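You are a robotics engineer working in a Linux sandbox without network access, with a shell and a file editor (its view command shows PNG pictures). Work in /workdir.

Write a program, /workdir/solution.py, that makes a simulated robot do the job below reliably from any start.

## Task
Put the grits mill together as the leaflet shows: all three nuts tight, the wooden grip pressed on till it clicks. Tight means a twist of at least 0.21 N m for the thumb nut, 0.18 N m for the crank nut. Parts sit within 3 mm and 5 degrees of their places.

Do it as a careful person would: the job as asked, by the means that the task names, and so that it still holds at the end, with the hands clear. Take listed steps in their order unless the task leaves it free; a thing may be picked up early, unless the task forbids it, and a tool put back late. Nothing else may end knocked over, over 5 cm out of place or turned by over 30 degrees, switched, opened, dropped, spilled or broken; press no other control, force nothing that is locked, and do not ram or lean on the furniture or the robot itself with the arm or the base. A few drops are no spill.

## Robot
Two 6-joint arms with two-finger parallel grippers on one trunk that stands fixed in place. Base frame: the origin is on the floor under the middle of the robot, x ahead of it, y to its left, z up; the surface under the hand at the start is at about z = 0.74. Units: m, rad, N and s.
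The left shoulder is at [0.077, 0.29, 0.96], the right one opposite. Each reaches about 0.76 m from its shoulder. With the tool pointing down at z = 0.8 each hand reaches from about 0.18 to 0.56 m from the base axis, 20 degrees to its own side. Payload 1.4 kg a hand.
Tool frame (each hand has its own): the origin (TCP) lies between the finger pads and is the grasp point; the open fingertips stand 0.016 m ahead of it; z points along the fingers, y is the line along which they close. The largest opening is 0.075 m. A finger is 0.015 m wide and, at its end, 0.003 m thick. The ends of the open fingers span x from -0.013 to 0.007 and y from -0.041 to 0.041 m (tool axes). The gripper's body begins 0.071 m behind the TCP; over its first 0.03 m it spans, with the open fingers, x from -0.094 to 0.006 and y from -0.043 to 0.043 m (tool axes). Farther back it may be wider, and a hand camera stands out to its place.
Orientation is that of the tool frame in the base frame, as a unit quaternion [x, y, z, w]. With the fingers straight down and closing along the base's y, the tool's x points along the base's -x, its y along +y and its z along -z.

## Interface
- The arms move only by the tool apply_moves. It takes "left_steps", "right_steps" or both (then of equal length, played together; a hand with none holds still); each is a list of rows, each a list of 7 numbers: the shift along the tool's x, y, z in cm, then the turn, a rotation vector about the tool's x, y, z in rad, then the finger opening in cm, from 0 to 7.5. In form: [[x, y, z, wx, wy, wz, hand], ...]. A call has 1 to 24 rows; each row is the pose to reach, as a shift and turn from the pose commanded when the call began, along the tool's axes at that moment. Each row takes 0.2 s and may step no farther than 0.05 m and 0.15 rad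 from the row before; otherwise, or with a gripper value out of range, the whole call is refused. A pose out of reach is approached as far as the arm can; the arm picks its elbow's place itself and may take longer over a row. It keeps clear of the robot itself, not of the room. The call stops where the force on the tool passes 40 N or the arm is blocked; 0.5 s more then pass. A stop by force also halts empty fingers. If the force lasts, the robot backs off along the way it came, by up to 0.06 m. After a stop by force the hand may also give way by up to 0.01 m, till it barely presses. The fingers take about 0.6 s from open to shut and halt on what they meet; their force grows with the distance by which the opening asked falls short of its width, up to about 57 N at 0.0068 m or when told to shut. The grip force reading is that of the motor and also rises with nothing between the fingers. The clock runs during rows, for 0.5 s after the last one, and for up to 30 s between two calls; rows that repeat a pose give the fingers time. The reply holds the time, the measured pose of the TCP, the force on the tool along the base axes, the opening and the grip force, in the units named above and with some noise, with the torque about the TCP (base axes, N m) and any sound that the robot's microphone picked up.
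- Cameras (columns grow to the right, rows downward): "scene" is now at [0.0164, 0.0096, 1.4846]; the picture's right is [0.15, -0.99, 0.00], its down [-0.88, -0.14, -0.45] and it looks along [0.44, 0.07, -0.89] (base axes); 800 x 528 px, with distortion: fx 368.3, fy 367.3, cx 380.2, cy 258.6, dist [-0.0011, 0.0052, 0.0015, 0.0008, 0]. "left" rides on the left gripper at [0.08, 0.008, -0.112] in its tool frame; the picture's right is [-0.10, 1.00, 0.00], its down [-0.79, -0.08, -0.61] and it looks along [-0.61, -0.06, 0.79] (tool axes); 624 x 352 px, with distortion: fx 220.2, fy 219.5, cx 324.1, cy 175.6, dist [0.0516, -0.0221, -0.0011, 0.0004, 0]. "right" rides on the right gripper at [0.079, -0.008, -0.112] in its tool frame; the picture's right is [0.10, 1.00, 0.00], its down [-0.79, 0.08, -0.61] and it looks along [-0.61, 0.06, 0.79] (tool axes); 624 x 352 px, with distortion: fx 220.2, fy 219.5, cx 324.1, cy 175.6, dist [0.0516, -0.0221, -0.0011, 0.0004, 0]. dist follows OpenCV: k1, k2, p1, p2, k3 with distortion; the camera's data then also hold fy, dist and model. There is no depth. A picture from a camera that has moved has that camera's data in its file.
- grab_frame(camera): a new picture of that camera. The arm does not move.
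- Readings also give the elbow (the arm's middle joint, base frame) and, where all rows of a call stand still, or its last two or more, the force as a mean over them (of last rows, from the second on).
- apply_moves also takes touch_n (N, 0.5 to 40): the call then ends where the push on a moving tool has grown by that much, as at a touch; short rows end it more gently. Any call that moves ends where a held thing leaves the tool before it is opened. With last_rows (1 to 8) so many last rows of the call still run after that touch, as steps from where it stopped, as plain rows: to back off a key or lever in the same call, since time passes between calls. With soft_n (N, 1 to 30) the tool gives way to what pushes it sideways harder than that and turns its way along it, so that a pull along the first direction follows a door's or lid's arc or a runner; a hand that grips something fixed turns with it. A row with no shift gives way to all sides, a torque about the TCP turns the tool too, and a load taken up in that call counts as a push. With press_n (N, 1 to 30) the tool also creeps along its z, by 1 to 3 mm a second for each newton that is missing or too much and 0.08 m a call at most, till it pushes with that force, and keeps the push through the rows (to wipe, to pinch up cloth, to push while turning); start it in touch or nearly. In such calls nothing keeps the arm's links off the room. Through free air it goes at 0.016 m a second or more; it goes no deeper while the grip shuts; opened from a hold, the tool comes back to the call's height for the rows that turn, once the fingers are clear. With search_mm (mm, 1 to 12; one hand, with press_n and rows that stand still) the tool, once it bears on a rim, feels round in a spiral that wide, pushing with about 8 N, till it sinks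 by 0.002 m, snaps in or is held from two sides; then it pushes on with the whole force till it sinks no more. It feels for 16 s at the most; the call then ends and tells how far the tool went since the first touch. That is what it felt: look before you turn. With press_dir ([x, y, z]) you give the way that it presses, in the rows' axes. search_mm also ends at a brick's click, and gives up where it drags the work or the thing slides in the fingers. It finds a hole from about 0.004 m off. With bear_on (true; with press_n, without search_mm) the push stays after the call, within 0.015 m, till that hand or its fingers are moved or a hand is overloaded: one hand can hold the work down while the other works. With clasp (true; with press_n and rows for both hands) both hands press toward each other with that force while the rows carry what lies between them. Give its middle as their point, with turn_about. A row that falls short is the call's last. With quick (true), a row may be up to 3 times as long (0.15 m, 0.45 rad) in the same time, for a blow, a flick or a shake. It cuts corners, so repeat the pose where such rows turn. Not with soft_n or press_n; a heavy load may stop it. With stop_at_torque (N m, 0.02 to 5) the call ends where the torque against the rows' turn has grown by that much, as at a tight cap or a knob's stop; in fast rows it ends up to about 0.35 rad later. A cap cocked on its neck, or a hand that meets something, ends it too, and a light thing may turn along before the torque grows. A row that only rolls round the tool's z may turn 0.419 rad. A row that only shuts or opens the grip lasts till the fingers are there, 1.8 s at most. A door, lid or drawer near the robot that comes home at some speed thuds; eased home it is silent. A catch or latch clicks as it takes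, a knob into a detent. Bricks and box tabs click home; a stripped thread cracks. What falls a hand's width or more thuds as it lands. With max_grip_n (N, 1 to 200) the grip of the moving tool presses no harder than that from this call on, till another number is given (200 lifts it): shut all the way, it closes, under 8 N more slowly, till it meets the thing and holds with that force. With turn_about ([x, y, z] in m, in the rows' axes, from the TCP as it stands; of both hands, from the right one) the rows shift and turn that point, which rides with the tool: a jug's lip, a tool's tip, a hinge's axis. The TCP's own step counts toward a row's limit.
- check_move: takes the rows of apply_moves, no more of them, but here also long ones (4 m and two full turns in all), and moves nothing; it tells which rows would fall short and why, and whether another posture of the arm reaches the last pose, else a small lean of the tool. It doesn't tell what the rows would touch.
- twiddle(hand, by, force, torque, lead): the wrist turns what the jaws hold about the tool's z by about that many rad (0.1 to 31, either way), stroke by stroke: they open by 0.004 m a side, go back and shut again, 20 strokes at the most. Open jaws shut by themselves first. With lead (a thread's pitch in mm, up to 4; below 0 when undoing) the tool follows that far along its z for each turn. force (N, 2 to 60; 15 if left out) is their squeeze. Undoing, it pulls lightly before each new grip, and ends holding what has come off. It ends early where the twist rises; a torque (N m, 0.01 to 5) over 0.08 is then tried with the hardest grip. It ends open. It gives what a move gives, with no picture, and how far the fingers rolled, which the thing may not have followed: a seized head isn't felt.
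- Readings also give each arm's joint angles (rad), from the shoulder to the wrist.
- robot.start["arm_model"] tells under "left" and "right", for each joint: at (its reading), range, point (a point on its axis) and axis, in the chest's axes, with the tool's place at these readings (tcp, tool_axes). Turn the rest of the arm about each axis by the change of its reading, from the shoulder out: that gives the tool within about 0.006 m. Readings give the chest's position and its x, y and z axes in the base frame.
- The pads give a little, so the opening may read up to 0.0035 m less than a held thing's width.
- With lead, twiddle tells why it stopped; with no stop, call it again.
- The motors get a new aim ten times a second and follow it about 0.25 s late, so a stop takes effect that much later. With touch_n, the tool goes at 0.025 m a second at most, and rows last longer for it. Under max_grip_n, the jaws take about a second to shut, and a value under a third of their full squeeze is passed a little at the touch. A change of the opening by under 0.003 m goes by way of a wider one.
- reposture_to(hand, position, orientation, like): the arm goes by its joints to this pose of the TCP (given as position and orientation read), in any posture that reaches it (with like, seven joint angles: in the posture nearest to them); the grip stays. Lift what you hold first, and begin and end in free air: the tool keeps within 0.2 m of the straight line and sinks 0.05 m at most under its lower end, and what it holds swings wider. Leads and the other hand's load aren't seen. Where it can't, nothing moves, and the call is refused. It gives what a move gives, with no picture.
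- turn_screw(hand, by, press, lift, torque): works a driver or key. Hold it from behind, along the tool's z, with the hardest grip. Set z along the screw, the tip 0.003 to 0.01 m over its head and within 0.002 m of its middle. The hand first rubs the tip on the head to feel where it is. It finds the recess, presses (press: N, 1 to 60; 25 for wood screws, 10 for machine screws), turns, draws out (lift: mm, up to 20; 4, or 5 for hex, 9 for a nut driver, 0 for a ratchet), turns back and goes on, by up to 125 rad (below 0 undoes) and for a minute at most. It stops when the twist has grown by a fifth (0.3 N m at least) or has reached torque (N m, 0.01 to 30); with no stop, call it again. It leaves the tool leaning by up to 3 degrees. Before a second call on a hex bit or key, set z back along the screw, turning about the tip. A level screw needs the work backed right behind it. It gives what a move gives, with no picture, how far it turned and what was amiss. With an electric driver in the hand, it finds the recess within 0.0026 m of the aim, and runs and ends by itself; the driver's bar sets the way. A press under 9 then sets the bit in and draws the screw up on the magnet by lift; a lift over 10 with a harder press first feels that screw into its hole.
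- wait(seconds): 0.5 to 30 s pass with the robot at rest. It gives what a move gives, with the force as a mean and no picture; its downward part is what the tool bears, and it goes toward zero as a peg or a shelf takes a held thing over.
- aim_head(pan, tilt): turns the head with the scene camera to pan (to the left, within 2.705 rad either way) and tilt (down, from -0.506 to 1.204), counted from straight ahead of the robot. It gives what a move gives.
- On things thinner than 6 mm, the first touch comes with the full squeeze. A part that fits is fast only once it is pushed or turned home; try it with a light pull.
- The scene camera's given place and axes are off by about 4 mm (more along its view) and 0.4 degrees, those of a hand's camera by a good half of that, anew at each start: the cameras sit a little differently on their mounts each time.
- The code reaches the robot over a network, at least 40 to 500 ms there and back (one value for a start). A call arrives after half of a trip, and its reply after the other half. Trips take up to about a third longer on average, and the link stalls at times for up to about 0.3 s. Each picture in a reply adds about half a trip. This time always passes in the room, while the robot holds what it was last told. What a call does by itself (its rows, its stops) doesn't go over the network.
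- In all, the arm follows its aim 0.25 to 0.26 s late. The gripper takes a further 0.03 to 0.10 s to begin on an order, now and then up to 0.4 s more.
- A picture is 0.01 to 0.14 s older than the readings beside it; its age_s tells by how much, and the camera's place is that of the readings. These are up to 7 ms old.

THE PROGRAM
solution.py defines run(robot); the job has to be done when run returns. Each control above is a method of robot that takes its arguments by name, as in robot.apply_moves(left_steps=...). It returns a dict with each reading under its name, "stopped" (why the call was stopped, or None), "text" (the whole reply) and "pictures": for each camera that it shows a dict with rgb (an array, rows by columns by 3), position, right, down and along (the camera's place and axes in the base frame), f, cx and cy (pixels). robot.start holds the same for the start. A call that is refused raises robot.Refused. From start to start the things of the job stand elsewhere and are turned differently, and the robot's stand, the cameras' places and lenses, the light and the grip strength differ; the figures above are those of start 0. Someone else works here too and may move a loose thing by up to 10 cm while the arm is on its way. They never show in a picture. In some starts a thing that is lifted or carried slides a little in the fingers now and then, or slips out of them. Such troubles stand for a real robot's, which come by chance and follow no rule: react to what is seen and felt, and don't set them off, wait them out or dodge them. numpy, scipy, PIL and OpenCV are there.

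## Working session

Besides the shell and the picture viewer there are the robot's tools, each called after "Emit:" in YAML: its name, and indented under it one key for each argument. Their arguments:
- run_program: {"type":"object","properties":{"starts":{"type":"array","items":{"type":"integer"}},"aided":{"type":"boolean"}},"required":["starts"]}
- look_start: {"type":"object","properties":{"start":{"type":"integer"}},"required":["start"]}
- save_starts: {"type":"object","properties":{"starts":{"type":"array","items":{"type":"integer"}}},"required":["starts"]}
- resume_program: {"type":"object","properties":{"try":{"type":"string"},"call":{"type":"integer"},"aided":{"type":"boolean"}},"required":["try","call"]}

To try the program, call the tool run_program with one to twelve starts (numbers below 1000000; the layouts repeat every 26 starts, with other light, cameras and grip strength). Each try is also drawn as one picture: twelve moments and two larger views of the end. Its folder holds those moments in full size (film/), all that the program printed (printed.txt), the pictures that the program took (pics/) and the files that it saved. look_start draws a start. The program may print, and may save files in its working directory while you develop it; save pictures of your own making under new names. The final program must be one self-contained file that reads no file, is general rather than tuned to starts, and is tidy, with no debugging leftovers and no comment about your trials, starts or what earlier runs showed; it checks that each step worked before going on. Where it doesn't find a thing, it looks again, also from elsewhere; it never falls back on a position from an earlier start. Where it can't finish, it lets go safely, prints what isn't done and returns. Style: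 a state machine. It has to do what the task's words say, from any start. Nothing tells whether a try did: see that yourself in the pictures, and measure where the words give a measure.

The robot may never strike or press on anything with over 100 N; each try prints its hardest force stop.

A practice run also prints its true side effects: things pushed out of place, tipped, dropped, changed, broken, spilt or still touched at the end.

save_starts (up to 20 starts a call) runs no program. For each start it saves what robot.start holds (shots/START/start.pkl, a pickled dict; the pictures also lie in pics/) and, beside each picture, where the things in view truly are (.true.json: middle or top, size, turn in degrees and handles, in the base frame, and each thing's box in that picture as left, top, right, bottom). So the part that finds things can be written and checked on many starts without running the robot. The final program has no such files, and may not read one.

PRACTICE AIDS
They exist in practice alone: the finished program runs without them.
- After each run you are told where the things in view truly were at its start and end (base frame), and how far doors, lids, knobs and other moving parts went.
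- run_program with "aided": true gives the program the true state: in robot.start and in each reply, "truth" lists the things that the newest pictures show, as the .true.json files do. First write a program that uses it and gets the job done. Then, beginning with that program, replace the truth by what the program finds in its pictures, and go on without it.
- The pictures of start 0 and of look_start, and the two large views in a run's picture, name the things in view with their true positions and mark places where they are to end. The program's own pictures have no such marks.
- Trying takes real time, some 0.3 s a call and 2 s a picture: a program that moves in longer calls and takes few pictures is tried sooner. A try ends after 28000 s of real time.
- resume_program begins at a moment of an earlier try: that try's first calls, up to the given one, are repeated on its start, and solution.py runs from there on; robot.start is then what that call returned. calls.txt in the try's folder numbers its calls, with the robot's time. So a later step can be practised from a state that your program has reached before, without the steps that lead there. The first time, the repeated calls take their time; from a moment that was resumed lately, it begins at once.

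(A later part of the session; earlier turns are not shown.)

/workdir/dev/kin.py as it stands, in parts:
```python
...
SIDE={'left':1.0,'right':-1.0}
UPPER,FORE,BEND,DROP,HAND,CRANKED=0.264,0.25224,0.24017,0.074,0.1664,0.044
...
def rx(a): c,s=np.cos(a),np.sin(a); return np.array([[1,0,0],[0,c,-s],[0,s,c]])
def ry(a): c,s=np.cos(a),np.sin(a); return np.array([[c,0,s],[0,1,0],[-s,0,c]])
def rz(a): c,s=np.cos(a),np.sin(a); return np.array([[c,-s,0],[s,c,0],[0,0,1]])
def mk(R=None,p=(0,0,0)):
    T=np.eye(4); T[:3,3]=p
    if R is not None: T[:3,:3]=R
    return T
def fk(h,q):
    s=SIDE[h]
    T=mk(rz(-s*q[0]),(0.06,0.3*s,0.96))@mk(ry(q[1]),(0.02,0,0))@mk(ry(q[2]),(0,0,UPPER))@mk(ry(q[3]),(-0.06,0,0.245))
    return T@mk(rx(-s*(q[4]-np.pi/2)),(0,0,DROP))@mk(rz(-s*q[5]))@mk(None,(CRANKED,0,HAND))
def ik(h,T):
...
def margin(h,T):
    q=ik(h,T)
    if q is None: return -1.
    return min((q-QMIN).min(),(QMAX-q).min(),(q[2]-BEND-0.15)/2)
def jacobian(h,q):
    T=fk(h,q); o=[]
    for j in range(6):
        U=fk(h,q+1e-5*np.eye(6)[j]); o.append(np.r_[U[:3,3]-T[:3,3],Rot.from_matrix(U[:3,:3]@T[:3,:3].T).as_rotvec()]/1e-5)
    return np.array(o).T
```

View /workdir/v/a.png

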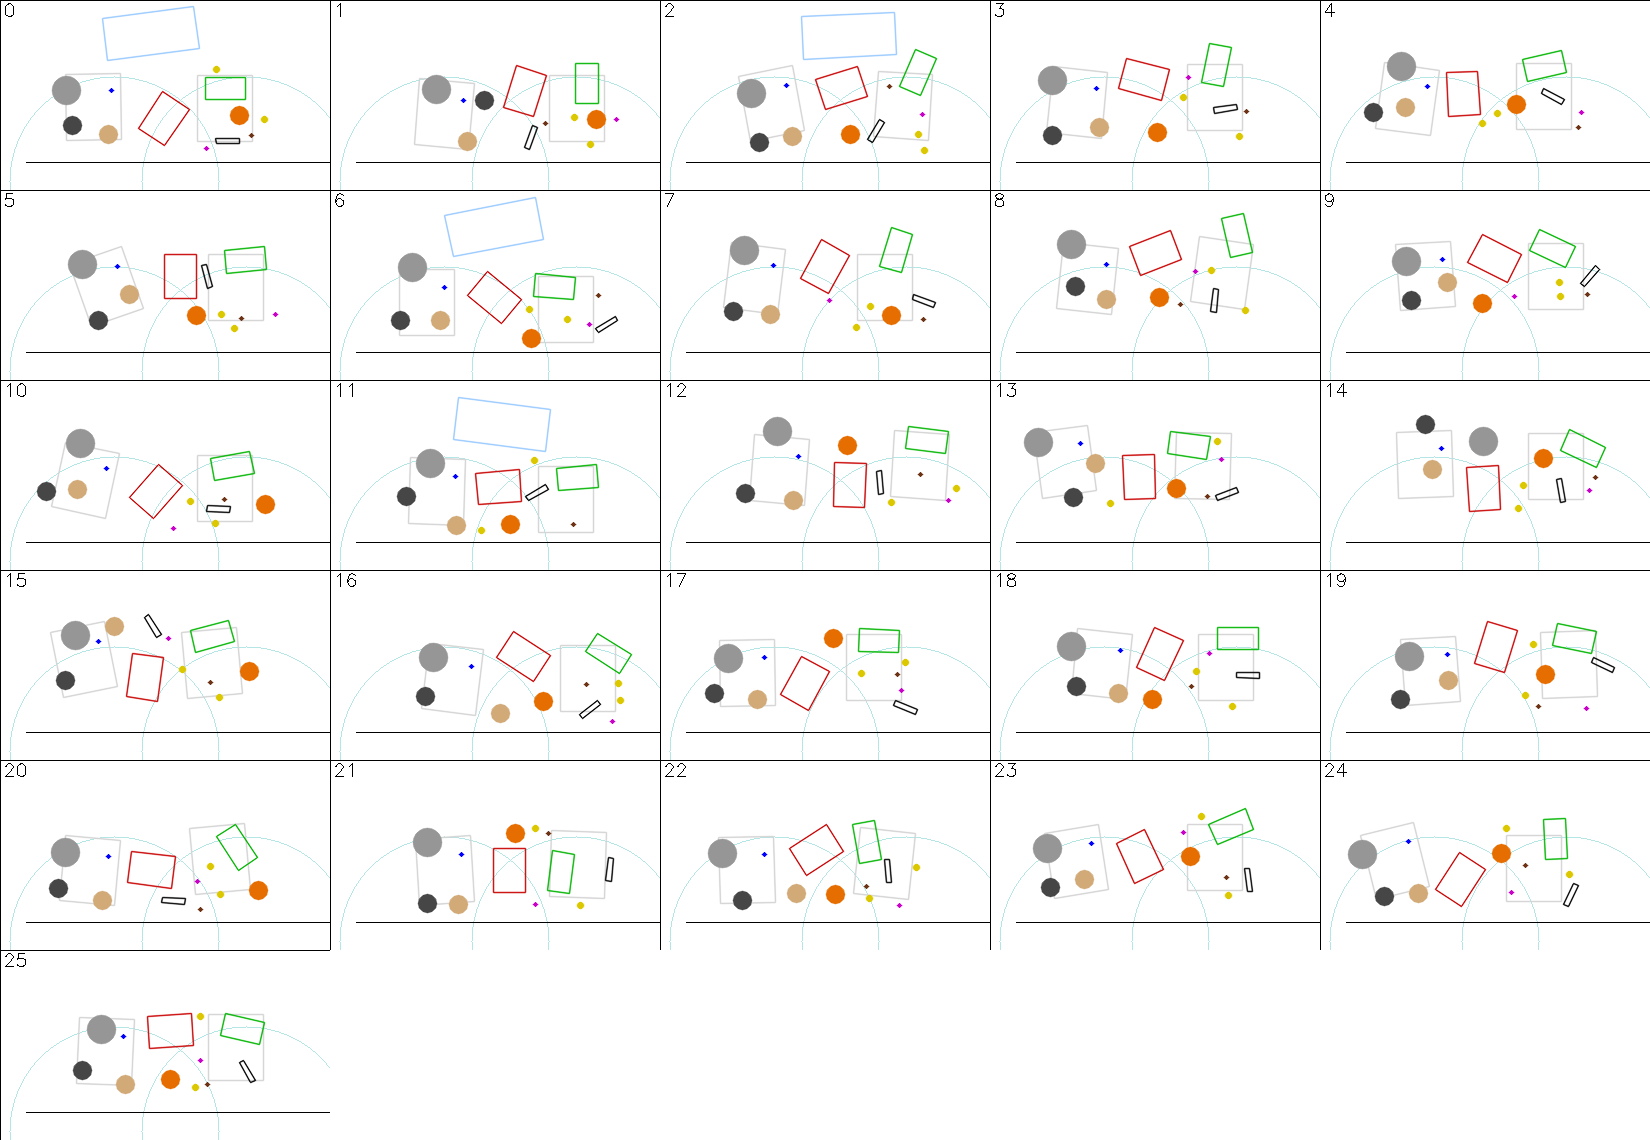

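```bash
cd /workdir/dev; cat > lib2.py <<'E'
import time, pickle, builtins
np.set_printoptions(suppress=True, linewidth=200)
inv=np.linalg.inv
def print(*a):
    with open('out.txt','a') as f: builtins.print(*a,file=f)
def down(p, yaw=0., pitch=0., roll=0.): return mk(rz(yaw)@ry(np.pi-pitch)@rx(roll),p)
def rv(R): return Rot.from_matrix(R[:3,:3]).as_rotvec()
def ex(v): return Rot.from_rotvec(v).as_matrix()
def sh(T,d): return mk(None,d)@T
def up(T,d): return sh(T,[0,0,d])
def spin(T,c,a): return mk(None,c)@mk(rz(a))@mk(None,-np.array(c))@T
LOG=[]; KP=np.array([80,80,80,10,10,10.])
class Rig:
    def __init__(s,robot): s.robot=robot; s.r=robot.start; s.tr=robot.start.get('truth')
    def call(s,f,**kw):
        r=getattr(s.robot,f)(**kw); s.r=r; s.tr=r.get('truth') or s.tr
        extra=[l for l in r['text'].split('\n') if not l.startswith(('left_','right_','t:','chest','head','truth'))]
        if extra: print('    >>',f,' | '.join(extra)[:600])
        return r
    def pic(s,c,tag=''):
        r=s.robot.grab_frame(camera=c); s.tr=r.get('truth')
        LOG.append(dict(kind='pic',h=c,tag=tag,pic=r['pictures'][c],truth=s.tr,r={k:v for k,v in s.r.items() if k!='pictures'}))
    def t(s,n,near=None):
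        l=[t for t in s.tr if t['name']==n]
        if near is not None: l.sort(key=lambda t:np.linalg.norm(np.array(t['centre'][:2])-near[:2]))
        return l[0] if l else None
    def show(s,n,near=None):
        t=s.t(n,near); print('   truth',n,t and (t['centre'],t['yaw'],t['tilt'],t['foot_top_z']))
class Arm:
    def __init__(s,rig,h): s.rig=rig; s.h=h; s.cmd=s.pose; s.w=rig.r[h+'_grip_width'] if rig.r[h+'_grip_force']<5 else 0; s.w=min(s.w,0.075); s.load=0
    @property
    def q(s): return np.delete(s.rig.r[s.h+'_joint angles'],2)
    @property
    def pose(s): return mk(fk(s.h,s.q)[:3,:3],s.rig.r[s.h+'_position'])
    def post(s,T):
        s.rig.call('reposture_to',hand=s.h,position=T[:3,3].tolist(),orientation=Rot.from_matrix(T[:3,:3]).as_quat().tolist()); s.cmd=T.copy()
    def rows(s,poses,**kw):
        out=[]; last=s.cmd
        for T in poses:
            D=inv(last)@T; n=int(max(np.linalg.norm(D[:3,3])/0.049,np.linalg.norm(rv(D))/0.147))+1
            out+=[last@mk(ex(rv(D)*i/n),D[:3,3]*i/n) for i in range(1,n+1)]; last=T
        for k in range(0,len(out),20):
            Ds=[inv(s.cmd)@T for T in out[k:k+20]]
            r=s.rig.call('apply_moves',**{s.h+'_steps':[[float(x) for x in [*D[:3,3]*100,*rv(D),s.w*100]] for D in Ds]},**kw); s.cmd=s.cmd@Ds[-1]
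            if r['stopped']: s.cmd=s.pose; break
    def lead(s,q,way,push=0):
        far=UPPER*np.sin(q[1])+FORE*np.sin(q[1]+q[2]-BEND)-0.35
        hi=np.array([.004,.018+.045*far,.010,.011,.011,.011]); lo=np.array([.004,.022+.083*far,.018,.011,.011,.011])
        return (hi-lo)/2+way*(hi+lo)/2+jacobian(s.h,q)[2]*(s.load-push)/KP
    def joints(s,qs,push=0,hold=1,tag='',**kw):
        prev=s.q; P=[]; way=np.zeros(6); q0=s.q
        for q in qs:
            mv=np.abs(q-prev)>0.0015; way=np.where(mv,np.sign(q-prev),way); prev=np.where(mv,q,prev)
            P.append(fk(s.h,q+s.lead(q,way,push)))
        s.rows(P+P[-1:]*hold,**kw); r=s.rig.r
        LOG.append(dict(kind='move',h=s.h,tag=tag,cmd=s.cmd.copy(),qs=np.array([q0]+list(qs)),way=way,load=s.load,push=push,r={k:v for k,v in r.items() if k!='pictures'}))
        print(s.h[0],tag,'t',r['t'],'p',s.pose[:3,3],'err',((s.pose-fk(s.h,q))[:3,3]*1000).round(1),'dq',((s.q-q)*1000).round(0),'F',r[s.h+'_wrist_force'],r[s.h+'_torque'],'g',r[s.h+'_grip_width'],r[s.h+'_grip_force'],r['stopped'] or '')
    def go(s,T,w=None,v=0.035,line=True,**kw):
        if margin(s.h,T)<0.02: raise RuntimeError('UNREACH %s %s'%(T[:3,3],ik(s.h,T)))
        if w is not None: s.w=w
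        A=fk(s.h,s.q); D=inv(A)@T; n=int(max(np.linalg.norm(D[:3,3])/v,np.linalg.norm(rv(D))/0.12))+1
        f=np.r_[np.arange(1,n)/n,1-0.3/n,1]
        s.joints([ik(s.h,A@mk(ex(rv(D)*x),D[:3,3]*x)) if line else s.q+(ik(s.h,T)-s.q)*x for x in f],**kw)
    def grip(s,w,**kw):
        s.w=w; s.rows([s.cmd]*2,**kw); print(s.h[0],'grip',s.rig.r[s.h+'_grip_width'],s.rig.r[s.h+'_grip_force'],s.pose[:3,3])
    def az(s,p): return np.arctan2(p[1]-0.3*SIDE[s.h],p[0]-0.06)
    def nudge(s,d,tag='nudge'):
        q=s.q; J=jacobian(s.h,q); dq=np.zeros(6); dq[3:5]=np.linalg.solve(J[:2,3:5],d[:2]); b=np.zeros(6); b[3:5]=0.02
        s.joints([q+dq-b,q+dq-b,q+dq-b/2,q+dq],tag=tag)
    def sink(s,d,push=0,n=3,tag='sink'):
        q=s.q; e=np.eye(6)[1]*d/-jacobian(s.h,q)[2,1]; s.joints([q+e*i/n for i in range(1,n+1)],push=push,tag=tag)
def run(robot):
    try: main(Rig(robot))
    finally: pickle.dump(LOG,open('log.pkl','wb'))
E
cat > pr1.py <<'E'
def main(g):
    L=Arm(g,'left'); R=Arm(g,'right'); tr={t['name']:t for t in g.tr[::-1]}; B=np.array(tr['grits mill base']['centre']); B[2]=0.74; by=np.radians(tr['grits mill base']['yaw'])
    foot=lambda n:np.r_[tr[n]['centre'][:2],tr[n]['foot_top_z'][0]]
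    R.post(down([0.33,-0.14,0.93],1.2,0.5)); L.post(down([0.35,0.35,0.96],0,0.3))
    def pick(A,n,p,yaw,pitch,w,lift=0.13):
        T=down(p,yaw,pitch); A.go(up(T,0.15 if p[2]<0.82 else 0.08),w=w,line=False); A.go(up(T,0.04)); g.pic(A.h,'pre '+n); A.go(T,v=0.012); g.pic(A.h,'at '+n); A.grip(0); g.show(n); A.go(up(T,lift),tag='lift'); g.pic(A.h,'held '+n); g.show(n)
    def centre(A,n,c):
        for i in range(4):
            e=np.r_[c[:2]-g.t(n)['centre'][:2],0]
            if np.abs(e).max()<0.0005: break
            if np.linalg.norm(e)>0.004: A.go(sh(A.pose,e),tag='fix')
            else: A.nudge(e)
            g.show(n)
    def both(t): g.pic('right',t); g.pic('left',t)
    def let(A,n,w,d=0.08):
        A.load=0; A.joints([A.q],tag='relax'); A.grip(w); g.show(n); A.go(up(A.pose,d)); both('done '+n); g.show(n); g.show('grits mill base')
    n='meal pan'; p=foot(n); a=L.az(p); pick(L,n,p+rz(a)@[0,0.064,0.023],a,0.3,0.018,0.16)
    a=by; T=down(B+rz(a)@[0,0.064,0.023+0.04],a,0.3); L.go(up(T,0.13),line=False); both('over pan'); centre(L,n,B); L.go(up(L.pose,-0.13)); centre(L,n,B); both('hover pan'); L.go(up(L.pose,-0.032),v=0.006); g.show(n); let(L,n,0.014,0.15)
    n='bed stone'; p=foot(n); pick(L,n,p+[0,0,0.039],L.az(p),0.1,0.045); L.load=3.4
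    T=down(B+[0,0,0.039+0.05],L.az(B)+0.6,0.1); L.go(up(T,0.08),line=False); centre(L,n,B); L.go(up(L.pose,-0.08)); centre(L,n,B); both('hover bed'); L.sink(0.01); g.show(n)
    T=up(L.pose,-0.004)
    for i in range(1,9): L.go(spin(T,B,-0.14*i),push=2); g.show(n)
    let(L,n,0.04,0.15)
    n='mill spindle'; p=foot(n); pick(L,n,p+[0,0,0.115],L.az(p),0.4,0.035,0.075); L.load=1.2
    T=down(B+[0,0,0.115+0.072],L.az(B),0.4); L.go(up(T,0.04),line=False); centre(L,n,B); L.go(up(L.pose,-0.04)); centre(L,n,B); both('hover spindle'); L.sink(0.008); g.show(n)
    L.rows([L.cmd]*5,press_n=6,search_mm=6,press_dir=(-L.cmd[2,:3]).tolist()); print(L.pose[:3,3],g.r['t'],g.r['left_wrist_force']); g.show(n); both('searched')
    L.rows([L.cmd]*15,press_n=6,press_dir=(-L.cmd[2,:3]).tolist()); print(L.pose[:3,3],g.r['t'],g.r['left_wrist_force']); g.show(n); L.cmd=L.pose
    let(L,n,0.035); L.post(down([0.3,0.2,0.96],-0.3,0.3))
    n='runner stone'; p=foot(n); pick(L,n,p+[0,0,0.041],L.az(p)-0.9,0.15,0.045,0.17); L.load=3.4
    T=down(B+[0,0,0.041+0.175],L.az(B),0.15); L.go(T,line=False); centre(L,n,B); both('hover runner'); L.go(up(L.pose,-0.04),v=0.008); g.show(n); centre(L,n,B); both('on runner')
    L.go(up(L.pose,-0.06),v=0.008); g.show(n); both('on runner')
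    T=up(L.pose,-0.012)
    for i in range(1,9): L.go(spin(T,B,0.14*i),push=2); g.show(n); g.show('mill spindle')
    let(L,n,0.04,0.12)
E
cat kin.py lib2.py pr1.py > ../solution.py
```

```text
(no output)
```

Emit:
run_program:
  starts: [0]
  aided: true

```text
start 0: the program ran to its end; ended at 158 s after 117 calls; force stops 0; side effects: none; picture: runs/009_start0/film.png
truly, at the start (base frame, m): grits mill base middle [0.347, 0.074, 0.789], turned -34.0 degrees; meal pan middle [0.474, 0.516, 0.761], turned 105.0 degrees; bed stone middle [0.317, 0.49, 0.767], turned 29.0 degrees; mill spindle middle [0.474, 0.313, 0.821], turned -89.0 degrees; runner stone middle [0.277, 0.324, 0.769], turned -77.0 degrees; stone case middle [0.483, -0.205, 0.779], turned -90.0 degrees; hopper middle [0.361, -0.27, 0.777], turned 153.0 degrees; mill crank middle [0.246, -0.216, 0.764], turned -89.0 degrees; thumb nut middle [0.344, -0.382, 0.747], turned 30.0 degrees; thumb nut middle [0.57, -0.164, 0.747], turned -134.0 degrees; crank nut middle [0.212, -0.122, 0.748], turned 1.0 degrees; crank grip middle [0.271, -0.326, 0.77], turned 6.0 degrees; white board middle [0.395, -0.205, 0.745], turned -90.0 degrees; white board middle [0.402, 0.392, 0.76], turned -89.0 degrees; leaflet middle [0.734, 0.133, 0.873], turned -82.0 degrees
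truly, at the end (base frame, m): grits mill base middle [0.347, 0.074, 0.789], turned -34.0 degrees; meal pan middle [0.347, 0.074, 0.765], turned 44.0 degrees; bed stone middle [0.347, 0.074, 0.791], turned -36.0 degrees; mill spindle middle [0.347, 0.074, 0.832], turned -72.0 degrees; runner stone middle [0.347, 0.074, 0.813], turned -6.0 degrees; stone case middle [0.483, -0.205, 0.779], turned -90.0 degrees; hopper middle [0.361, -0.27, 0.777], turned 153.0 degrees; mill crank middle [0.246, -0.216, 0.764], turned -89.0 degrees; thumb nut middle [0.344, -0.382, 0.747], turned 30.0 degrees; thumb nut middle [0.57, -0.164, 0.747], turned -134.0 degrees; crank nut middle [0.212, -0.122, 0.748], turned 1.0 degrees; crank grip middle [0.271, -0.326, 0.77], turned 6.0 degrees; white board middle [0.395, -0.205, 0.745], turned -90.0 degrees; white board middle [0.402, 0.392, 0.76], turned -89.0 degrees; leaflet middle [0.734, 0.133, 0.873], turned -82.0 degrees
```

```bash
cd /workdir; sed -e 's/  */ /g' -e 's/\. / /g' -e 's/\[ /[/g' runs/009_start0/out.txt | cut -c1-190
```

```text
 >> apply_moves left joints allow a turn about the tool's z of: [1.92, -2.269]
l t 5.0 p [0.4438 0.5726 0.9233] err [-0.6 -0.1 0.3] dq [1 -3 5 -2 -1 -18.] F [-2.6, -2.0, 0.0] [0.06, 0.02, 0.0] g 0.0175 0.1 
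 >> apply_moves left joints allow a turn about the tool's z of: [1.92, -2.269]
l t 6.8 p [0.4441 0.5721 0.8129] err [-0.3 -0.6 -0.1] dq [-1 -1 1 2 -1 3.] F [0.7, -0.2, 1.0] [0.01, 0.0, -0.03] g 0.0175 0.0 
 >> apply_moves left joints allow a turn about the tool's z of: [1.92, -2.269]
l t 8.7 p [0.4454 0.5728 0.7743] err [1 0.1 1.3] dq [1 -3 -1 -1 -1 -1.] F [0.3, -0.7, 0.7] [-0.05, -0.01, -0.01] g 0.0175 0.0 
 >> apply_moves left joints allow a turn about the tool's z of: [1.92, -2.269]
l grip 0.0021 56.9 [0.447 0.5697 0.7739]
 truth meal pan ([0.48, 0.51, 0.761], 107.0, 0, [0.75, 0.772])
 >> apply_moves left joints allow a turn about the tool's z of: [1.92, -2.269]
l lift t 12.1 p [0.4427 0.5735 0.9292] err [-1.7 0.8 -3.8] dq [-1 11 -4 6 8 1.] F [-3.0, -1.6, -1.8] [0.07, 0.01, -0.06] g 0.002 57.2 
 truth meal pan ([0.474, 0.516, 0.909], 108.0, 6, [0.89, 0.929])
 >> apply_moves left joints allow a turn about the tool's z of: [1.92, -2.269]
l t 15.9 p [0.3818 0.1289 0.9288] err [-1 1.8 -4.2] dq [2 6 10 -5 13 8.] F [2.0, -1.5, -0.2] [0.04, 0.03, -0.03] g 0.002 56.5 
 >> apply_moves left joints allow a turn about the tool's z of: [2.094, -2.094]
l fix t 17.2 p [0.3798 0.1257 0.9282] err [1 1.8 -0.6] dq [-2 1 0 -1 9 -1.] F [0.3, 0.1, -0.7] [0.04, -0.08, -0.02] g 0.002 57.0 
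 truth meal pan ([0.348, 0.076, 0.907], 47.0, 8, [0.885, 0.929])
 >> apply_moves left joints allow a turn about the tool's z of: [2.094, -2.269]
l nudge t 18.8 p [0.3788 0.1251 0.9282] err [-0.1 1.4 -0.3] dq [-2 0 1 2 6 -2.] F [1.0, 0.0, -0.7] [0.06, -0.04, 0.01] g 0.002 56.6 
 truth meal pan ([0.347, 0.075, 0.907], 46.0, 7, [0.885, 0.929])
 >> apply_moves left joints allow a turn about the tool's z of: [2.094, -2.269]
l nudge t 20.4 p [0.3796 0.1268 0.928 ] err [0.5 2 -0.2] dq [-1 0 0 2 12 0.] F [-0.1, -0.3, -1.9] [0.02, -0.05, 0.01] g 0.002 56.8 
 truth meal pan ([0.348, 0.076, 0.907], 47.0, 8, [0.884, 0.929])
 >> apply_moves left joints allow a turn about the tool's z of: [1.92, -2.269]
l nudge t 22.1 p [0.3788 0.1265 0.928 ] err [0 1.4 -0.1] dq [0 0 0 3 6 0.] F [0.7, 0.9, -0.7] [0.03, -0.02, 0.01] g 0.002 57.2 
 truth meal pan ([0.347, 0.075, 0.907], 46.0, 7, [0.885, 0.929])
 >> apply_moves left joints allow a turn about the tool's z of: [2.094, -2.269]
l t 23.9 p [0.383 0.1192 0.8109] err [4.2 -7.3 12.9] dq [0 -27 -19 17 -23 11.] F [-0.9, 2.4, 8.5] [-0.5, 0.05, -0.06] g 0.0023 56.8 
 >> apply_moves left joints allow a turn about the tool's z of: [1.92, -2.269]
l fix t 25.0 p [0.3839 0.1193 0.8124] err [0.9 -4.9 1.5] dq [1 2 -6 -3 -19 3.] F [1.2, -0.9, 0.4] [-0.13, -0.01, 0.04] g 0.0021 57.3 
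 truth meal pan ([0.347, 0.069, 0.794], 46.0, 17, [0.763, 0.824])
 >> apply_moves left joints allow a turn about the tool's z of: [1.92, -2.269]
l fix t 26.2 p [0.3848 0.1198 0.8125] err [0.9 -4.5 0.1] dq [3 6 -5 -6 -12 2.] F [0.7, -2.1, -1.9] [0.0, -0.01, 0.05] g 0.002 57.2 
 truth meal pan ([0.348, 0.07, 0.794], 45.0, 16, [0.763, 0.824])
 >> apply_moves left joints allow a turn about the tool's z of: [1.92, -2.269]
l fix t 27.4 p [0.3851 0.1198 0.8122] err [1.3 -4 -0.3] dq [7 7 -9 -3 -4 1.] F [1.4, -2.6, -1.1] [0.02, -0.06, 0.07] g 0.002 57.1 
 truth meal pan ([0.348, 0.071, 0.793], 45.0, 16, [0.763, 0.824])
 >> apply_moves left joints allow a turn about the tool's z of: [1.92, -2.269]
l nudge t 28.9 p [0.3847 0.1196 0.8118] err [0.7 -3 -0.1] dq [1 2 0 -10 -10 2.] F [-0.7, -0.7, -0.6] [-0.08, -0.05, 0.01] g 0.002 57.5 
 truth meal pan ([0.348, 0.071, 0.793], 45.0, 16, [0.763, 0.824])
 >> apply_moves left joints allow a turn about the tool's z of: [1.92, -2.269]
l t 31.3 p [0.3832 0.1204 0.7915] err [-1.5 0.8 11.7] dq [-1 -34 -5 37 -3 -8.] F [-1.4, 2.8, 9.5] [-0.35, 0.18, -0.18] g 0.0021 56.6 
 truth meal pan ([0.348, 0.072, 0.776], 45.0, 11, [0.753, 0.8])
 >> apply_moves left joints allow a turn about the tool's z of: [1.92, -2.269]
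l relax t 32.3 p [0.3837 0.1204 0.7928] err [-0.1 0.3 1.3] dq [-1 -3 -2 5 -4 -4.] F [-1.8, 1.3, 4.4] [-0.4, -0.05, -0.12] g 0.0021 56.5 
 >> apply_moves left joints allow a turn about the tool's z of: [1.92, -2.269]
l grip 0.0137 0.1 [0.3837 0.1206 0.7928]
 truth meal pan ([0.347, 0.074, 0.765], 44.0, 0, [0.754, 0.776])
 >> apply_moves left joints allow a turn about the tool's z of: [1.92, -2.269]
l t 35.9 p [0.3848 0.1207 0.9431] err [1.1 0.1 0.3] dq [-2 3 -1 -1 -1 -2.] F [0.8, 0.4, -0.2] [-0.01, 0.0, -0.01] g 0.0137 0.0 
 truth meal pan ([0.347, 0.074, 0.765], 44.0, 0, [0.754, 0.776])
 truth grits mill base ([0.347, 0.074, 0.789], -34.0, 0, [0.74, 0.837])
 >> apply_moves left joints allow a turn about the tool's z of: [2.094, -2.094]
l t 39.2 p [0.3164 0.4909 0.9402] err [-0.6 0.9 1.2] dq [-0 -1 -2 2 5 0.] F [-1.9, -0.9, -0.6] [0.01, -0.06, -0.02] g 0.0449 0.1 
 >> apply_moves left joints allow a turn about the tool's z of: [2.094, -2.094]
l t 41.0 p [0.3168 0.4899 0.8286] err [-0.2 -0.1 -0.4] dq [-0 -2 4 -4 -2 -2.] F [-1.1, 0.9, 0.6] [0.0, 0.03, 0.05] g 0.0449 0.0 
 >> apply_moves left joints allow a turn about the tool's z of: [2.094, -2.094]
l t 42.9 p [0.317 0.4903 0.7891] err [-0 0.3 0.1] dq [-0 -1 1 -2 3 -0.] F [0.2, -0.4, 1.6] [-0.03, -0.01, 0.0] g 0.0449 0.0 
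 >> apply_moves left joints allow a turn about the tool's z of: [2.094, -2.094]
l grip 0.0229 57.2 [0.3162 0.4913 0.7888]
 truth bed stone ([0.318, 0.489, 0.767], 30.0, 0, [0.75, 0.784])
 >> apply_moves left joints allow a turn about the tool's z of: [2.094, -2.094]
l lift t 46.3 p [0.3154 0.4887 0.9119] err [-1.6 -1.3 -7.1] dq [-0 15 11 -8 -4 -7.] F [0.4, -0.2, -4.5] [0.0, 0.0, 0.0] g 0.0229 57.1 
 truth bed stone ([0.317, 0.486, 0.888], 29.0, 1, [0.87, 0.907])
 >> apply_moves left joints allow a turn about the tool's z of: [2.793, -1.396]
l t 49.8 p [0.3451 0.0725 0.9093] err [-1.9 -1.5 0.3] dq [4 -2 2 1 -3 7.] F [-1.4, 2.1, -4.6] [-0.03, 0.0, -0.01] g 0.0229 57.6 
 >> apply_moves left joints allow a turn about the tool's z of: [2.793, -1.396]
l nudge t 51.3 p [0.3444 0.0705 0.9099] err [0.4 -0 0.5] dq [0 0 0 -0 3 0.] F [0.8, 0.5, -3.4] [-0.06, -0.02, 0.01] g 0.0229 57.2 
 truth bed stone ([0.347, 0.074, 0.886], -11.0, 0, [0.869, 0.903])
 >> apply_moves left joints allow a turn about the tool's z of: [2.793, -1.396]
l t 52.9 p [0.3446 0.0696 0.8312] err [0.2 -0.9 1.3] dq [1 -2 -1 1 -2 1.] F [-0.7, -0.1, -2.7] [0.0, 0.03, -0.01] g 0.0229 57.2 
 >> apply_moves left joints allow a turn about the tool's z of: [2.793, -1.396]
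l sink t 54.5 p [0.3422 0.0706 0.8251] err [1.1 -1.3 4.2] dq [1 -11 0 0 -2 0.] F [-0.8, 1.3, 0.0] [-0.04, -0.02, -0.03] g 0.0229 56.9 
 truth bed stone ([0.345, 0.075, 0.802], -10.0, 1, [0.784, 0.82])
 >> apply_moves left joints allow a turn about the tool's z of: [2.618, -1.571]
l t 55.9 p [0.3427 0.0715 0.8248] err [0.9 0.2 3.7] dq [-4 -11 1 2 -5 1.] F [-1.0, 2.0, 1.1] [-0.04, -0.01, 0.02] g 0.0229 56.8 
 truth bed stone ([0.346, 0.077, 0.802], -18.0, 0, [0.785, 0.819])
 >> apply_moves left joints allow a turn about the tool's z of: [2.443, -1.745]
l t 57.3 p [0.3438 0.0712 0.8247] err [2.4 -0.9 3.6] dq [-3 -5 -11 6 -3 0.] F [-2.2, 1.5, 0.1] [-0.03, 0.02, 0.06] g 0.0224 57.7 
 truth bed stone ([0.347, 0.076, 0.802], -21.0, 0, [0.785, 0.819])
 >> apply_moves left joints allow a turn about the tool's z of: [2.269, -1.92]
l t 58.7 p [0.3429 0.0702 0.8219] err [1.7 -2.7 0.8] dq [-1 -5 1 -12 -9 2.] F [0.6, -0.3, 0.3] [-0.02, -0.02, 0.0] g 0.0224 57.3 
 truth bed stone ([0.347, 0.074, 0.799], -29.0, 1, [0.781, 0.817])
 >> apply_moves left joints allow a turn about the tool's z of: [2.094, -2.094]
l t 60.0 p [0.3426 0.071 0.8192] err [1.5 -2.7 -1.9] dq [-3 4 1 -16 -10 1.] F [-0.1, 0.4, -2.6] [-0.01, -0.05, 0.01] g 0.0224 56.6 
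 truth bed stone ([0.347, 0.074, 0.796], -38.0, 1, [0.778, 0.814])
 >> apply_moves left joints allow a turn about the tool's z of: [1.92, -2.269]
l t 61.4 p [0.3427 0.0714 0.8202] err [1.6 -3.1 -0.9] dq [-8 3 -1 -15 -7 72.] F [1.2, -1.8, -4.6] [-0.04, 0.02, 0.69] g 0.0225 57.2 
 truth bed stone ([0.347, 0.074, 0.796], -38.0, 1, [0.778, 0.814])
 >> apply_moves left joints allow a turn about the tool's z of: [1.92, -2.269]
l t 62.8 p [0.3416 0.0726 0.8201] err [0.3 -2.7 -1 ] dq [-5 1 4 -16 -8 62.] F [2.9, -2.6, -3.1] [0.0, 0.01, 0.57] g 0.0234 57.0 
 truth bed stone ([0.347, 0.074, 0.796], -38.0, 1, [0.778, 0.814])
 >> apply_moves left joints allow a turn about the tool's z of: [1.745, -2.443]
l t 64.1 p [0.343 0.0722 0.82 ] err [1.5 -3.9 -1.1] dq [-2 3 0 -19 -7 36.] F [1.9, -3.1, -2.2] [0.05, -0.06, 0.34] g 0.0235 56.8 
 truth bed stone ([0.347, 0.074, 0.796], -38.0, 1, [0.778, 0.814])
 >> apply_moves left joints allow a turn about the tool's z of: [1.571, -2.618]
l t 65.5 p [0.3438 0.0711 0.8203] err [2 -5.7 -0.8] dq [2 4 -3 -19 -14 10.] F [2.6, -2.4, -2.5] [0.07, -0.03, 0.12] g 0.0231 56.8 
 truth bed stone ([0.347, 0.074, 0.796], -38.0, 1, [0.778, 0.814])
 >> apply_moves left joints allow a turn about the tool's z of: [1.571, -2.618]
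l relax t 66.5 p [0.3445 0.0701 0.8192] err [1.2 -0.9 -0.4] dq [0 1 0 -5 -2 -2.] F [0.5, 0.9, -1.5] [0.03, -0.04, 0.01] g 0.0226 57.4 
 >> apply_moves left joints allow a turn about the tool's z of: [1.571, -2.618]
l grip 0.0398 0.2 [0.3447 0.0703 0.8193]
 truth bed stone ([0.347, 0.074, 0.791], -37.0, 0, [0.774, 0.808])
 >> apply_moves left joints allow a turn about the tool's z of: [1.571, -2.618]
l t 69.6 p [0.345 0.0714 0.9699] err [0.3 1.1 0.6] dq [-2 -5 3 -1 -0 -4.] F [-0.1, 0.4, -2.0] [0.0, -0.01, -0.01] g 0.0398 0.0 
 truth bed stone ([0.347, 0.074, 0.791], -37.0, 0, [0.774, 0.808])
 truth grits mill base ([0.347, 0.074, 0.789], -34.0, 0, [0.74, 0.837])
 >> apply_moves left joints allow a turn about the tool's z of: [2.094, -2.094]
l t 73.0 p [0.474 0.3133 0.9431] err [0 0.3 -1.9] dq [-2 3 4 -2 2 5.] F [1.7, -0.7, 0.7] [0.02, 0.03, 0.0] g 0.035 0.0 
 >> apply_moves left joints allow a turn about the tool's z of: [2.094, -2.094]
l t 74.4 p [0.4745 0.3116 0.9041] err [0.5 -1.4 -0.9] dq [1 4 -1 -1 -5 -2.] F [0.5, 1.1, 0.9] [-0.03, 0.04, 0.02] g 0.035 0.1 
 >> apply_moves left joints allow a turn about the tool's z of: [2.094, -2.094]
l t 76.3 p [0.4741 0.3126 0.8658] err [0.1 -0.4 0.8] dq [0 1 -6 6 -2 2.] F [0.3, -1.1, 1.1] [-0.02, 0.04, -0.03] g 0.035 0.0 
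 >> apply_moves left joints allow a turn about the tool's z of: [2.094, -2.094]
l grip 0.0109 56.7 [0.4743 0.3128 0.8658]
 truth mill spindle ([0.474, 0.313, 0.822], -89.0, 0, [0.75, 0.893])
 >> apply_moves left joints allow a turn about the tool's z of: [2.094, -2.094]
l lift t 79.2 p [0.4711 0.3127 0.9356] err [-2.9 -0.3 -4.4] dq [0 8 5 6 -2 -3.] F [0.4, 0.1, -3.0] [0.01, -0.01, 0.0] g 0.0109 56.8 
 truth mill spindle ([0.469, 0.313, 0.889], -89.0, 1, [0.818, 0.961])
 >> apply_moves left joints allow a turn about the tool's z of: [2.094, -2.094]
l t 81.9 p [0.3468 0.0733 0.9664] err [-0.2 -0.7 -0.6] dq [1 3 -1 -1 2 5.] F [2.6, -1.1, -1.1] [-0.07, -0.02, -0.01] g 0.0109 56.8 
 >> apply_moves left joints allow a turn about the tool's z of: [2.094, -2.094]
l nudge t 83.5 p [0.3471 0.0707 0.9665] err [0.9 0.1 0 ] dq [0 0 0 -3 5 0.] F [0.2, -0.1, -0.8] [-0.03, 0.02, -0.02] g 0.0109 57.5 
 truth mill spindle ([0.348, 0.074, 0.92], -129.0, 0, [0.848, 0.991])
 >> apply_moves left joints allow a turn about the tool's z of: [2.094, -2.094]
l nudge t 85.0 p [0.3466 0.0708 0.9664] err [0.4 -0 -0 ] dq [-1 0 0 1 -1 0.] F [-0.1, -0.5, -1.2] [-0.06, -0.04, -0.01] g 0.0109 57.5 
 truth mill spindle ([0.347, 0.074, 0.92], -129.0, 0, [0.848, 0.991])
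 >> apply_moves left joints allow a turn about the tool's z of: [2.094, -2.094]
l t 86.4 p [0.3465 0.0702 0.9269] err [-0.1 -0.6 0.5] dq [1 2 -5 4 0 2.] F [-0.3, -0.5, -0.4] [-0.01, 0.05, 0.0] g 0.0109 57.1 
 >> apply_moves left joints allow a turn about the tool's z of: [2.094, -2.094]
l sink t 88.0 p [0.3472 0.0699 0.9193] err [1.3 -0.8 0.2] dq [-1 1 0 -7 0 0.] F [-2.1, 1.0, -2.1] [-0.01, -0.05, -0.01] g 0.0109 56.9 
 truth mill spindle ([0.347, 0.074, 0.873], -129.0, 1, [0.802, 0.945])
 >> apply_moves left joints allow a turn about the tool's z of: [2.094, -2.094] | the left tool went since the first touch: [-0.002, 0.0026, -0.0001]
[0.3462 0.0727 0.8773] 108.1 [-1.0, -1.3, 4.6]
 truth mill spindle ([0.347, 0.075, 0.832], -126.0, 1, [0.76, 0.903])
 >> apply_moves left joints allow a turn about the tool's z of: [2.094, -2.094]
[0.3463 0.0727 0.8773] 111.9 [-0.4, -0.8, 5.3]
 truth mill spindle ([0.347, 0.075, 0.832], -126.0, 1, [0.76, 0.903])
 >> apply_moves left joints allow a turn about the tool's z of: [2.094, -2.094]
l relax t 112.9 p [0.3465 0.0729 0.8773] err [-0.5 0.2 -0.4] dq [-1 0 0 0 -2 0.] F [0.1, 0.2, 5.0] [0.13, 0.1, 0.04] g 0.0108 57.4 
 >> apply_moves left joints allow a turn about the tool's z of: [2.094, -2.094]
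l grip 0.0348 0.0 [0.3457 0.0721 0.8776]
 truth mill spindle ([0.347, 0.074, 0.831], -126.0, 0, [0.76, 0.903])
 >> apply_moves left joints allow a turn about the tool's z of: [2.094, -2.094]
l t 116.9 p [0.3467 0.0729 0.9505] err [1 0.8 -7.1] dq [-3 4 24 -30 -2 -3.] F [0.0, 0.5, -1.0] [0.02, 0.0, 0.01] g 0.0348 0.1 
 truth mill spindle ([0.347, 0.074, 0.831], -126.0, 0, [0.76, 0.903])
 truth grits mill base ([0.347, 0.074, 0.789], -34.0, 0, [0.74, 0.837])
 >> apply_moves left joints allow a turn about the tool's z of: [1.222, -3.142]
l t 120.1 p [0.2765 0.3226 0.94 ] err [-0.5 -1.4 -1 ] dq [9 1 4 -3 3 5.] F [0.9, 0.0, -0.2] [0.04, -0.03, 0.05] g 0.0449 0.0 
 >> apply_moves left joints allow a turn about the tool's z of: [1.222, -3.142]
l t 121.8 p [0.2763 0.3242 0.8309] err [-0.7 0.2 -0.1] dq [-0 -1 3 1 -3 -9.] F [0.0, 0.3, 1.1] [0.03, 0.02, 0.06] g 0.0449 0.1 
 >> apply_moves left joints allow a turn about the tool's z of: [1.222, -3.142]
l t 123.7 p [0.2767 0.3242 0.7909] err [-0.3 0.2 -0.1] dq [-0 -1 2 -1 1 2.] F [0.0, -0.4, 1.5] [-0.02, 0.01, 0.0] g 0.0449 0.0 
 >> apply_moves left joints allow a turn about the tool's z of: [1.222, -3.142]
l grip 0.0277 56.6 [0.277 0.3242 0.7907]
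 truth runner stone ([0.277, 0.324, 0.769], -77.0, 0, [0.75, 0.788])
 >> apply_moves left joints allow a turn about the tool's z of: [1.222, -3.142]
l lift t 126.9 p [0.275 0.322 0.9552] err [-2 -2 -5.8] dq [3 11 13 -6 -10 -0.] F [-1.1, -0.7, -5.7] [0.01, -0.02, 0.04] g 0.0277 57.3 
 truth runner stone ([0.273, 0.322, 0.932], -77.0, 1, [0.912, 0.953])
 >> apply_moves left joints allow a turn about the tool's z of: [2.094, -2.094]
l t 129.6 p [0.348 0.0717 0.9552] err [1 -2.3 -0.8] dq [1 -2 7 -18 0 3.] F [-2.4, 1.9, -5.3] [-0.02, 0.0, -0.02] g 0.0277 56.9 
 >> apply_moves left joints allow a turn about the tool's z of: [2.094, -2.094]
l nudge t 131.2 p [0.3477 0.0706 0.9555] err [0 0.5 0.6] dq [-1 -2 0 2 1 0.] F [-0.3, -0.7, -4.3] [-0.04, -0.01, 0.0] g 0.0277 57.3 
 truth runner stone ([0.347, 0.074, 0.932], -70.0, 0, [0.912, 0.951])
 >> apply_moves left joints allow a turn about the tool's z of: [2.094, -2.094]
l t 133.5 p [0.3485 0.0693 0.9166] err [0.8 -1.3 1.1] dq [1 -2 -2 -4 -2 2.] F [-0.1, 0.7, -2.1] [0.01, 0.0, 0.0] g 0.0277 56.8 
 truth runner stone ([0.348, 0.073, 0.893], -70.0, 1, [0.874, 0.913])
 >> apply_moves left joints allow a turn about the tool's z of: [2.094, -2.094]
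l nudge t 135.1 p [0.3475 0.0697 0.9171] err [0 -0.5 0.6] dq [0 -1 0 0 -1 0.] F [0.0, 0.3, -3.4] [-0.03, -0.02, 0.0] g 0.0277 57.3 
 truth runner stone ([0.347, 0.073, 0.893], -70.0, 0, [0.874, 0.913])
 >> apply_moves left joints allow a turn about the tool's z of: [2.094, -2.094]
l nudge t 136.7 p [0.3484 0.0708 0.9171] err [1.1 -0.3 0.2] dq [0 0 -2 -3 2 0.] F [0.0, 0.8, -3.3] [-0.04, -0.03, 0.0] g 0.0277 56.7 
 truth runner stone ([0.348, 0.074, 0.893], -70.0, 0, [0.874, 0.913])
 >> apply_moves left joints allow a turn about the tool's z of: [2.094, -2.094]
l nudge t 138.2 p [0.3469 0.0709 0.9173] err [-0.6 0.3 -0.1] dq [0 0 0 2 -0 0.] F [0.1, 1.1, -3.5] [0.01, 0.02, 0.04] g 0.0277 56.8 
 truth runner stone ([0.347, 0.075, 0.893], -70.0, 0, [0.874, 0.912])
 >> apply_moves left joints allow a turn about the tool's z of: [2.094, -2.094]
l nudge t 139.8 p [0.3471 0.0696 0.9172] err [-0 -0.3 -0.2] dq [-1 0 0 1 -3 0.] F [-0.2, 0.3, -4.1] [-0.04, 0.0, 0.0] g 0.0277 57.0 
 truth runner stone ([0.346, 0.073, 0.893], -70.0, 1, [0.874, 0.913])
 >> apply_moves left joints allow a turn about the tool's z of: [2.094, -2.094]
l t 142.6 p [0.3468 0.0691 0.8569] err [-0.3 -0.5 -0.3] dq [1 0 -1 -1 -2 2.] F [-1.1, -0.2, -3.3] [-0.03, -0.03, 0.01] g 0.0277 56.9 
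 truth runner stone ([0.346, 0.073, 0.834], -70.0, 1, [0.814, 0.853])
 >> apply_moves left joints allow a turn about the tool's z of: [2.269, -1.92]
l t 144.1 p [0.3467 0.0699 0.8404] err [-0.8 0.8 -4.5] dq [2 6 9 -11 6 2.] F [0.3, -0.6, -3.0] [0.0, 0.01, -0.01] g 0.0277 57.2 
 truth runner stone ([0.346, 0.074, 0.817], -62.0, 0, [0.798, 0.837])
 truth mill spindle ([0.346, 0.074, 0.832], -127.0, 1, [0.76, 0.903])
 >> apply_moves left joints allow a turn about the tool's z of: [2.443, -1.745]
l t 145.5 p [0.3477 0.0701 0.8425] err [-0.5 0.9 -2.4] dq [2 6 4 -4 6 -0.] F [1.4, -0.7, -5.3] [-0.03, -0.03, -0.01] g 0.0277 56.8 
 truth runner stone ([0.346, 0.074, 0.818], -54.0, 0, [0.799, 0.837])
 truth mill spindle ([0.346, 0.074, 0.832], -120.0, 0, [0.76, 0.903])
 >> apply_moves left joints allow a turn about the tool's z of: [2.618, -1.571]
l t 146.9 p [0.3478 0.07 0.8425] err [-1 0.6 -2.4] dq [3 7 -0 1 5 2.] F [0.4, 0.6, -5.3] [-0.02, -0.02, -0.01] g 0.0277 57.7 
 truth runner stone ([0.346, 0.074, 0.818], -46.0, 0, [0.799, 0.837])
 truth mill spindle ([0.346, 0.074, 0.832], -112.0, 0, [0.76, 0.903])
 >> apply_moves left joints allow a turn about the tool's z of: [2.618, -1.396]
l t 148.3 p [0.3478 0.0705 0.8422] err [-1.6 0.8 -2.7] dq [0 8 1 2 2 0.] F [1.9, -1.6, -2.8] [-0.06, -0.01, -0.05] g 0.0277 56.8 
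 truth runner stone ([0.346, 0.074, 0.818], -38.0, 0, [0.799, 0.837])
 truth mill spindle ([0.346, 0.074, 0.832], -105.0, 0, [0.76, 0.903])
 >> apply_moves left joints allow a turn about the tool's z of: [2.793, -1.396]
l t 149.6 p [0.3478 0.0705 0.8421] err [-2.2 0.4 -2.8] dq [3 9 -0 4 1 0.] F [3.2, -2.3, -1.6] [-0.02, 0.02, -0.02] g 0.0277 57.3 
 truth runner stone ([0.346, 0.074, 0.818], -30.0, 0, [0.798, 0.837])
 truth mill spindle ([0.346, 0.073, 0.832], -97.0, 0, [0.76, 0.903])
 >> apply_moves left joints allow a turn about the tool's z of: [2.967, -1.222]
l t 151.0 p [0.3481 0.0711 0.8419] err [-2.4 0.5 -3 ] dq [3 6 4 -1 0 2.] F [0.8, -1.6, -1.8] [-0.05, 0.0, 0.01] g 0.0277 56.6 
 truth runner stone ([0.346, 0.074, 0.818], -22.0, 0, [0.798, 0.837])
 truth mill spindle ([0.346, 0.074, 0.832], -88.0, 0, [0.76, 0.903])
 >> apply_moves left joints allow a turn about the tool's z of: [3.142, -1.047]
l t 152.4 p [0.3483 0.0709 0.8419] err [-2.7 -0.2 -3 ] dq [4 9 -0 3 1 1.] F [0.1, -1.0, -5.4] [-0.06, 0.0, 0.0] g 0.0277 56.8 
 truth runner stone ([0.346, 0.074, 0.818], -14.0, 1, [0.798, 0.837])
 truth mill spindle ([0.346, 0.073, 0.832], -81.0, 1, [0.76, 0.903])
 >> apply_moves left joints allow a turn about the tool's z of: [3.316, -0.873]
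l t 153.8 p [0.3486 0.0712 0.8417] err [-2.7 -0.5 -3.2] dq [5 12 -3 6 -2 2.] F [0.6, -1.3, -3.8] [-0.05, -0.03, -0.04] g 0.0277 57.5 
 truth runner stone ([0.347, 0.074, 0.817], -6.0, 1, [0.798, 0.837])
 truth mill spindle ([0.347, 0.073, 0.832], -73.0, 1, [0.76, 0.903])
 >> apply_moves left joints allow a turn about the tool's z of: [3.316, -0.873]
l relax t 154.7 p [0.3479 0.0701 0.8409] err [-0.7 -0.9 -0.5] dq [1 1 0 -2 -2 2.] F [-0.3, 0.7, -2.5] [-0.04, -0.02, -0.01] g 0.0277 57.2 
 >> apply_moves left joints allow a turn about the tool's z of: [3.316, -0.873]
l grip 0.0394 0.1 [0.3476 0.0698 0.8409]
 truth runner stone ([0.347, 0.074, 0.813], -6.0, 0, [0.794, 0.832])
 >> apply_moves left joints allow a turn about the tool's z of: [3.316, -0.873]
l t 157.5 p [0.3475 0.07 0.9614] err [-0.1 0.2 0.5] dq [-0 -4 3 -4 -0 -4.] F [-0.2, -1.0, 0.2] [-0.02, -0.01, -0.03] g 0.0394 0.1 
 truth runner stone ([0.347, 0.074, 0.813], -6.0, 0, [0.794, 0.832])
 truth grits mill base ([0.347, 0.074, 0.789], -34.0, 0, [0.74, 0.837])
```

```bash
cd /workdir/dev
python - <<'E'
s=open('lib2.py').read()
s=s.replace("if not l.startswith(('left_','right_','t:','chest','head','truth'))]","if not l.startswith(('left_','right_','t:','chest','head','truth')) and 'joints allow' not in l]")
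s=s.replace("        print(s.h[0],tag,'t',r['t']","        if tag or r['stopped']: print(s.h[0],tag,'t',r['t']")
s=s.replace("t=s.t(n,near); print('   truth',n,t and (t['centre'],t['yaw'],t['tilt'],t['foot_top_z']))","t=s.t(n,near); print('  =',n.split()[-1],*(t['centre'][:2]+[t['foot_top_z'][0],t['yaw'],t['tilt']] if t else []))")
open('lib2.py','w').write(s)
s=open('pr1.py').read()
s=s[:s.index("    n='meal pan'")].replace("R.post(down([0.33,-0.14,0.93],1.2,0.5)); L.post(down([0.35,0.35,0.96],0,0.3))","R.post(down([0.33,-0.3,0.95],0,0.3)); LP=down([0.3,0.24,0.93],-0.9,0.6); L.post(down([0.3,0.3,0.96],0,0.2)); L.go(LP,w=0.075,line=False); g.pic('scene','mid'); tr={t['name']:t for t in g.tr[::-1]}")
s=s.replace("L=Arm(g,'left');","g.pic('scene'); L=Arm(g,'left');").replace("g.t(n)['centre']","g.t(n,c)['centre']").replace("A.nudge(e)","A.nudge(e,'')").replace(",tag='fix'","").replace(",tag='lift'","").replace("g.show(n)","g.show(n,A.pose[:3,3])").replace("; g.show('grits mill base')","")
s+='''
    n='stone case'; p=foot(n); a=R.az(p); pick(R,n,p+[0,0,0.063],a,0.3,0.07,0.17); R.load=1.5
    a+=by-np.radians(g.t(n)['yaw']); T=down(B+[0,0,0.063+0.175],a,0.3); R.go(up(R.pose,0.99-R.pose[2,3])); R.go(T,line=False); centre(R,n,B); both('over case'); R.go(up(R.pose,-0.112),v=0.012,tag='down'); centre(R,n,B); both('hover case'); g.show(n)
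    T=up(R.pose,-0.022); R.go(T,v=0.006,tag='sink'); g.show(n)
    for a in (0.03,-0.03,0): R.go(spin(T,B,a),tag='tw'); g.show(n)
    let(R,n,0.065,0.13)
    for k,t in enumerate([t for t in g.robot.grab_frame(camera='scene')['truth'] if t['name']=='thumb nut']):
        n='thumb nut'; p=np.r_[t['centre'][:2],t['foot_top_z'][0]]; P=B+rz(by)[:,0]*0.078*(1-2*k); pick(R,n,p+[0,0,0.020],R.az(p),0.35,0.045,0.16)
        T=down(P+[0,0,0.020+0.101],R.az(P),0.35); R.go(up(T,0.09),line=False); centre(R,n,P); R.go(up(R.pose,-0.09)); centre(R,n,P); both('hover nut'); R.go(up(R.pose,-0.009),v=0.004,tag='sink'); g.show(n,P)
        T=up(R.pose,-0.001)
        for a in (0.3,0.6): R.go(spin(T,P,-a),push=2,tag='tw'); g.show(n,P)
        let(R,n,0.04,0.1); R.go(down([0.35,-0.1,0.95],0.9,0.5),line=False)
        T=down(P+[0,0,0.020+0.094],-0.5,0); L.go(up(T,0.08),w=0.04,line=False); L.go(sh(T,[0,-0.003,0]),v=0.012); both('twiddle')
        for i in range(3):
            r=g.call('twiddle',hand='left',by=12,force=15,torque=0.3,lead=1.25); print(r['t'],L.pose[:3,3],r['left_torque']); g.show(n,P)
            if 'twist' in r['text'] and g.t(n,P)['foot_top_z'][0]<0.83: break
        L.cmd=L.pose; L.w=0.04; L.go(up(L.pose,0.08)); L.post(down([0.3,0.3,0.96],0,0.2)); L.go(LP,w=0.075,line=False); g.show('stone case')
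'''
open('pr2.py','w').write(s)
E
cat kin.py lib2.py pr2.py > ../solution.py
cat > o.sh <<'E'
sed -e 's/  */ /g' -e 's/\. / /g' -e 's/\[ /[/g' -e 's/, /,/g' -e 's/0\./\./g' /workdir/runs/$1*/out.txt | cut -c1-${2:-400}
E
```

```text
(no output)
```

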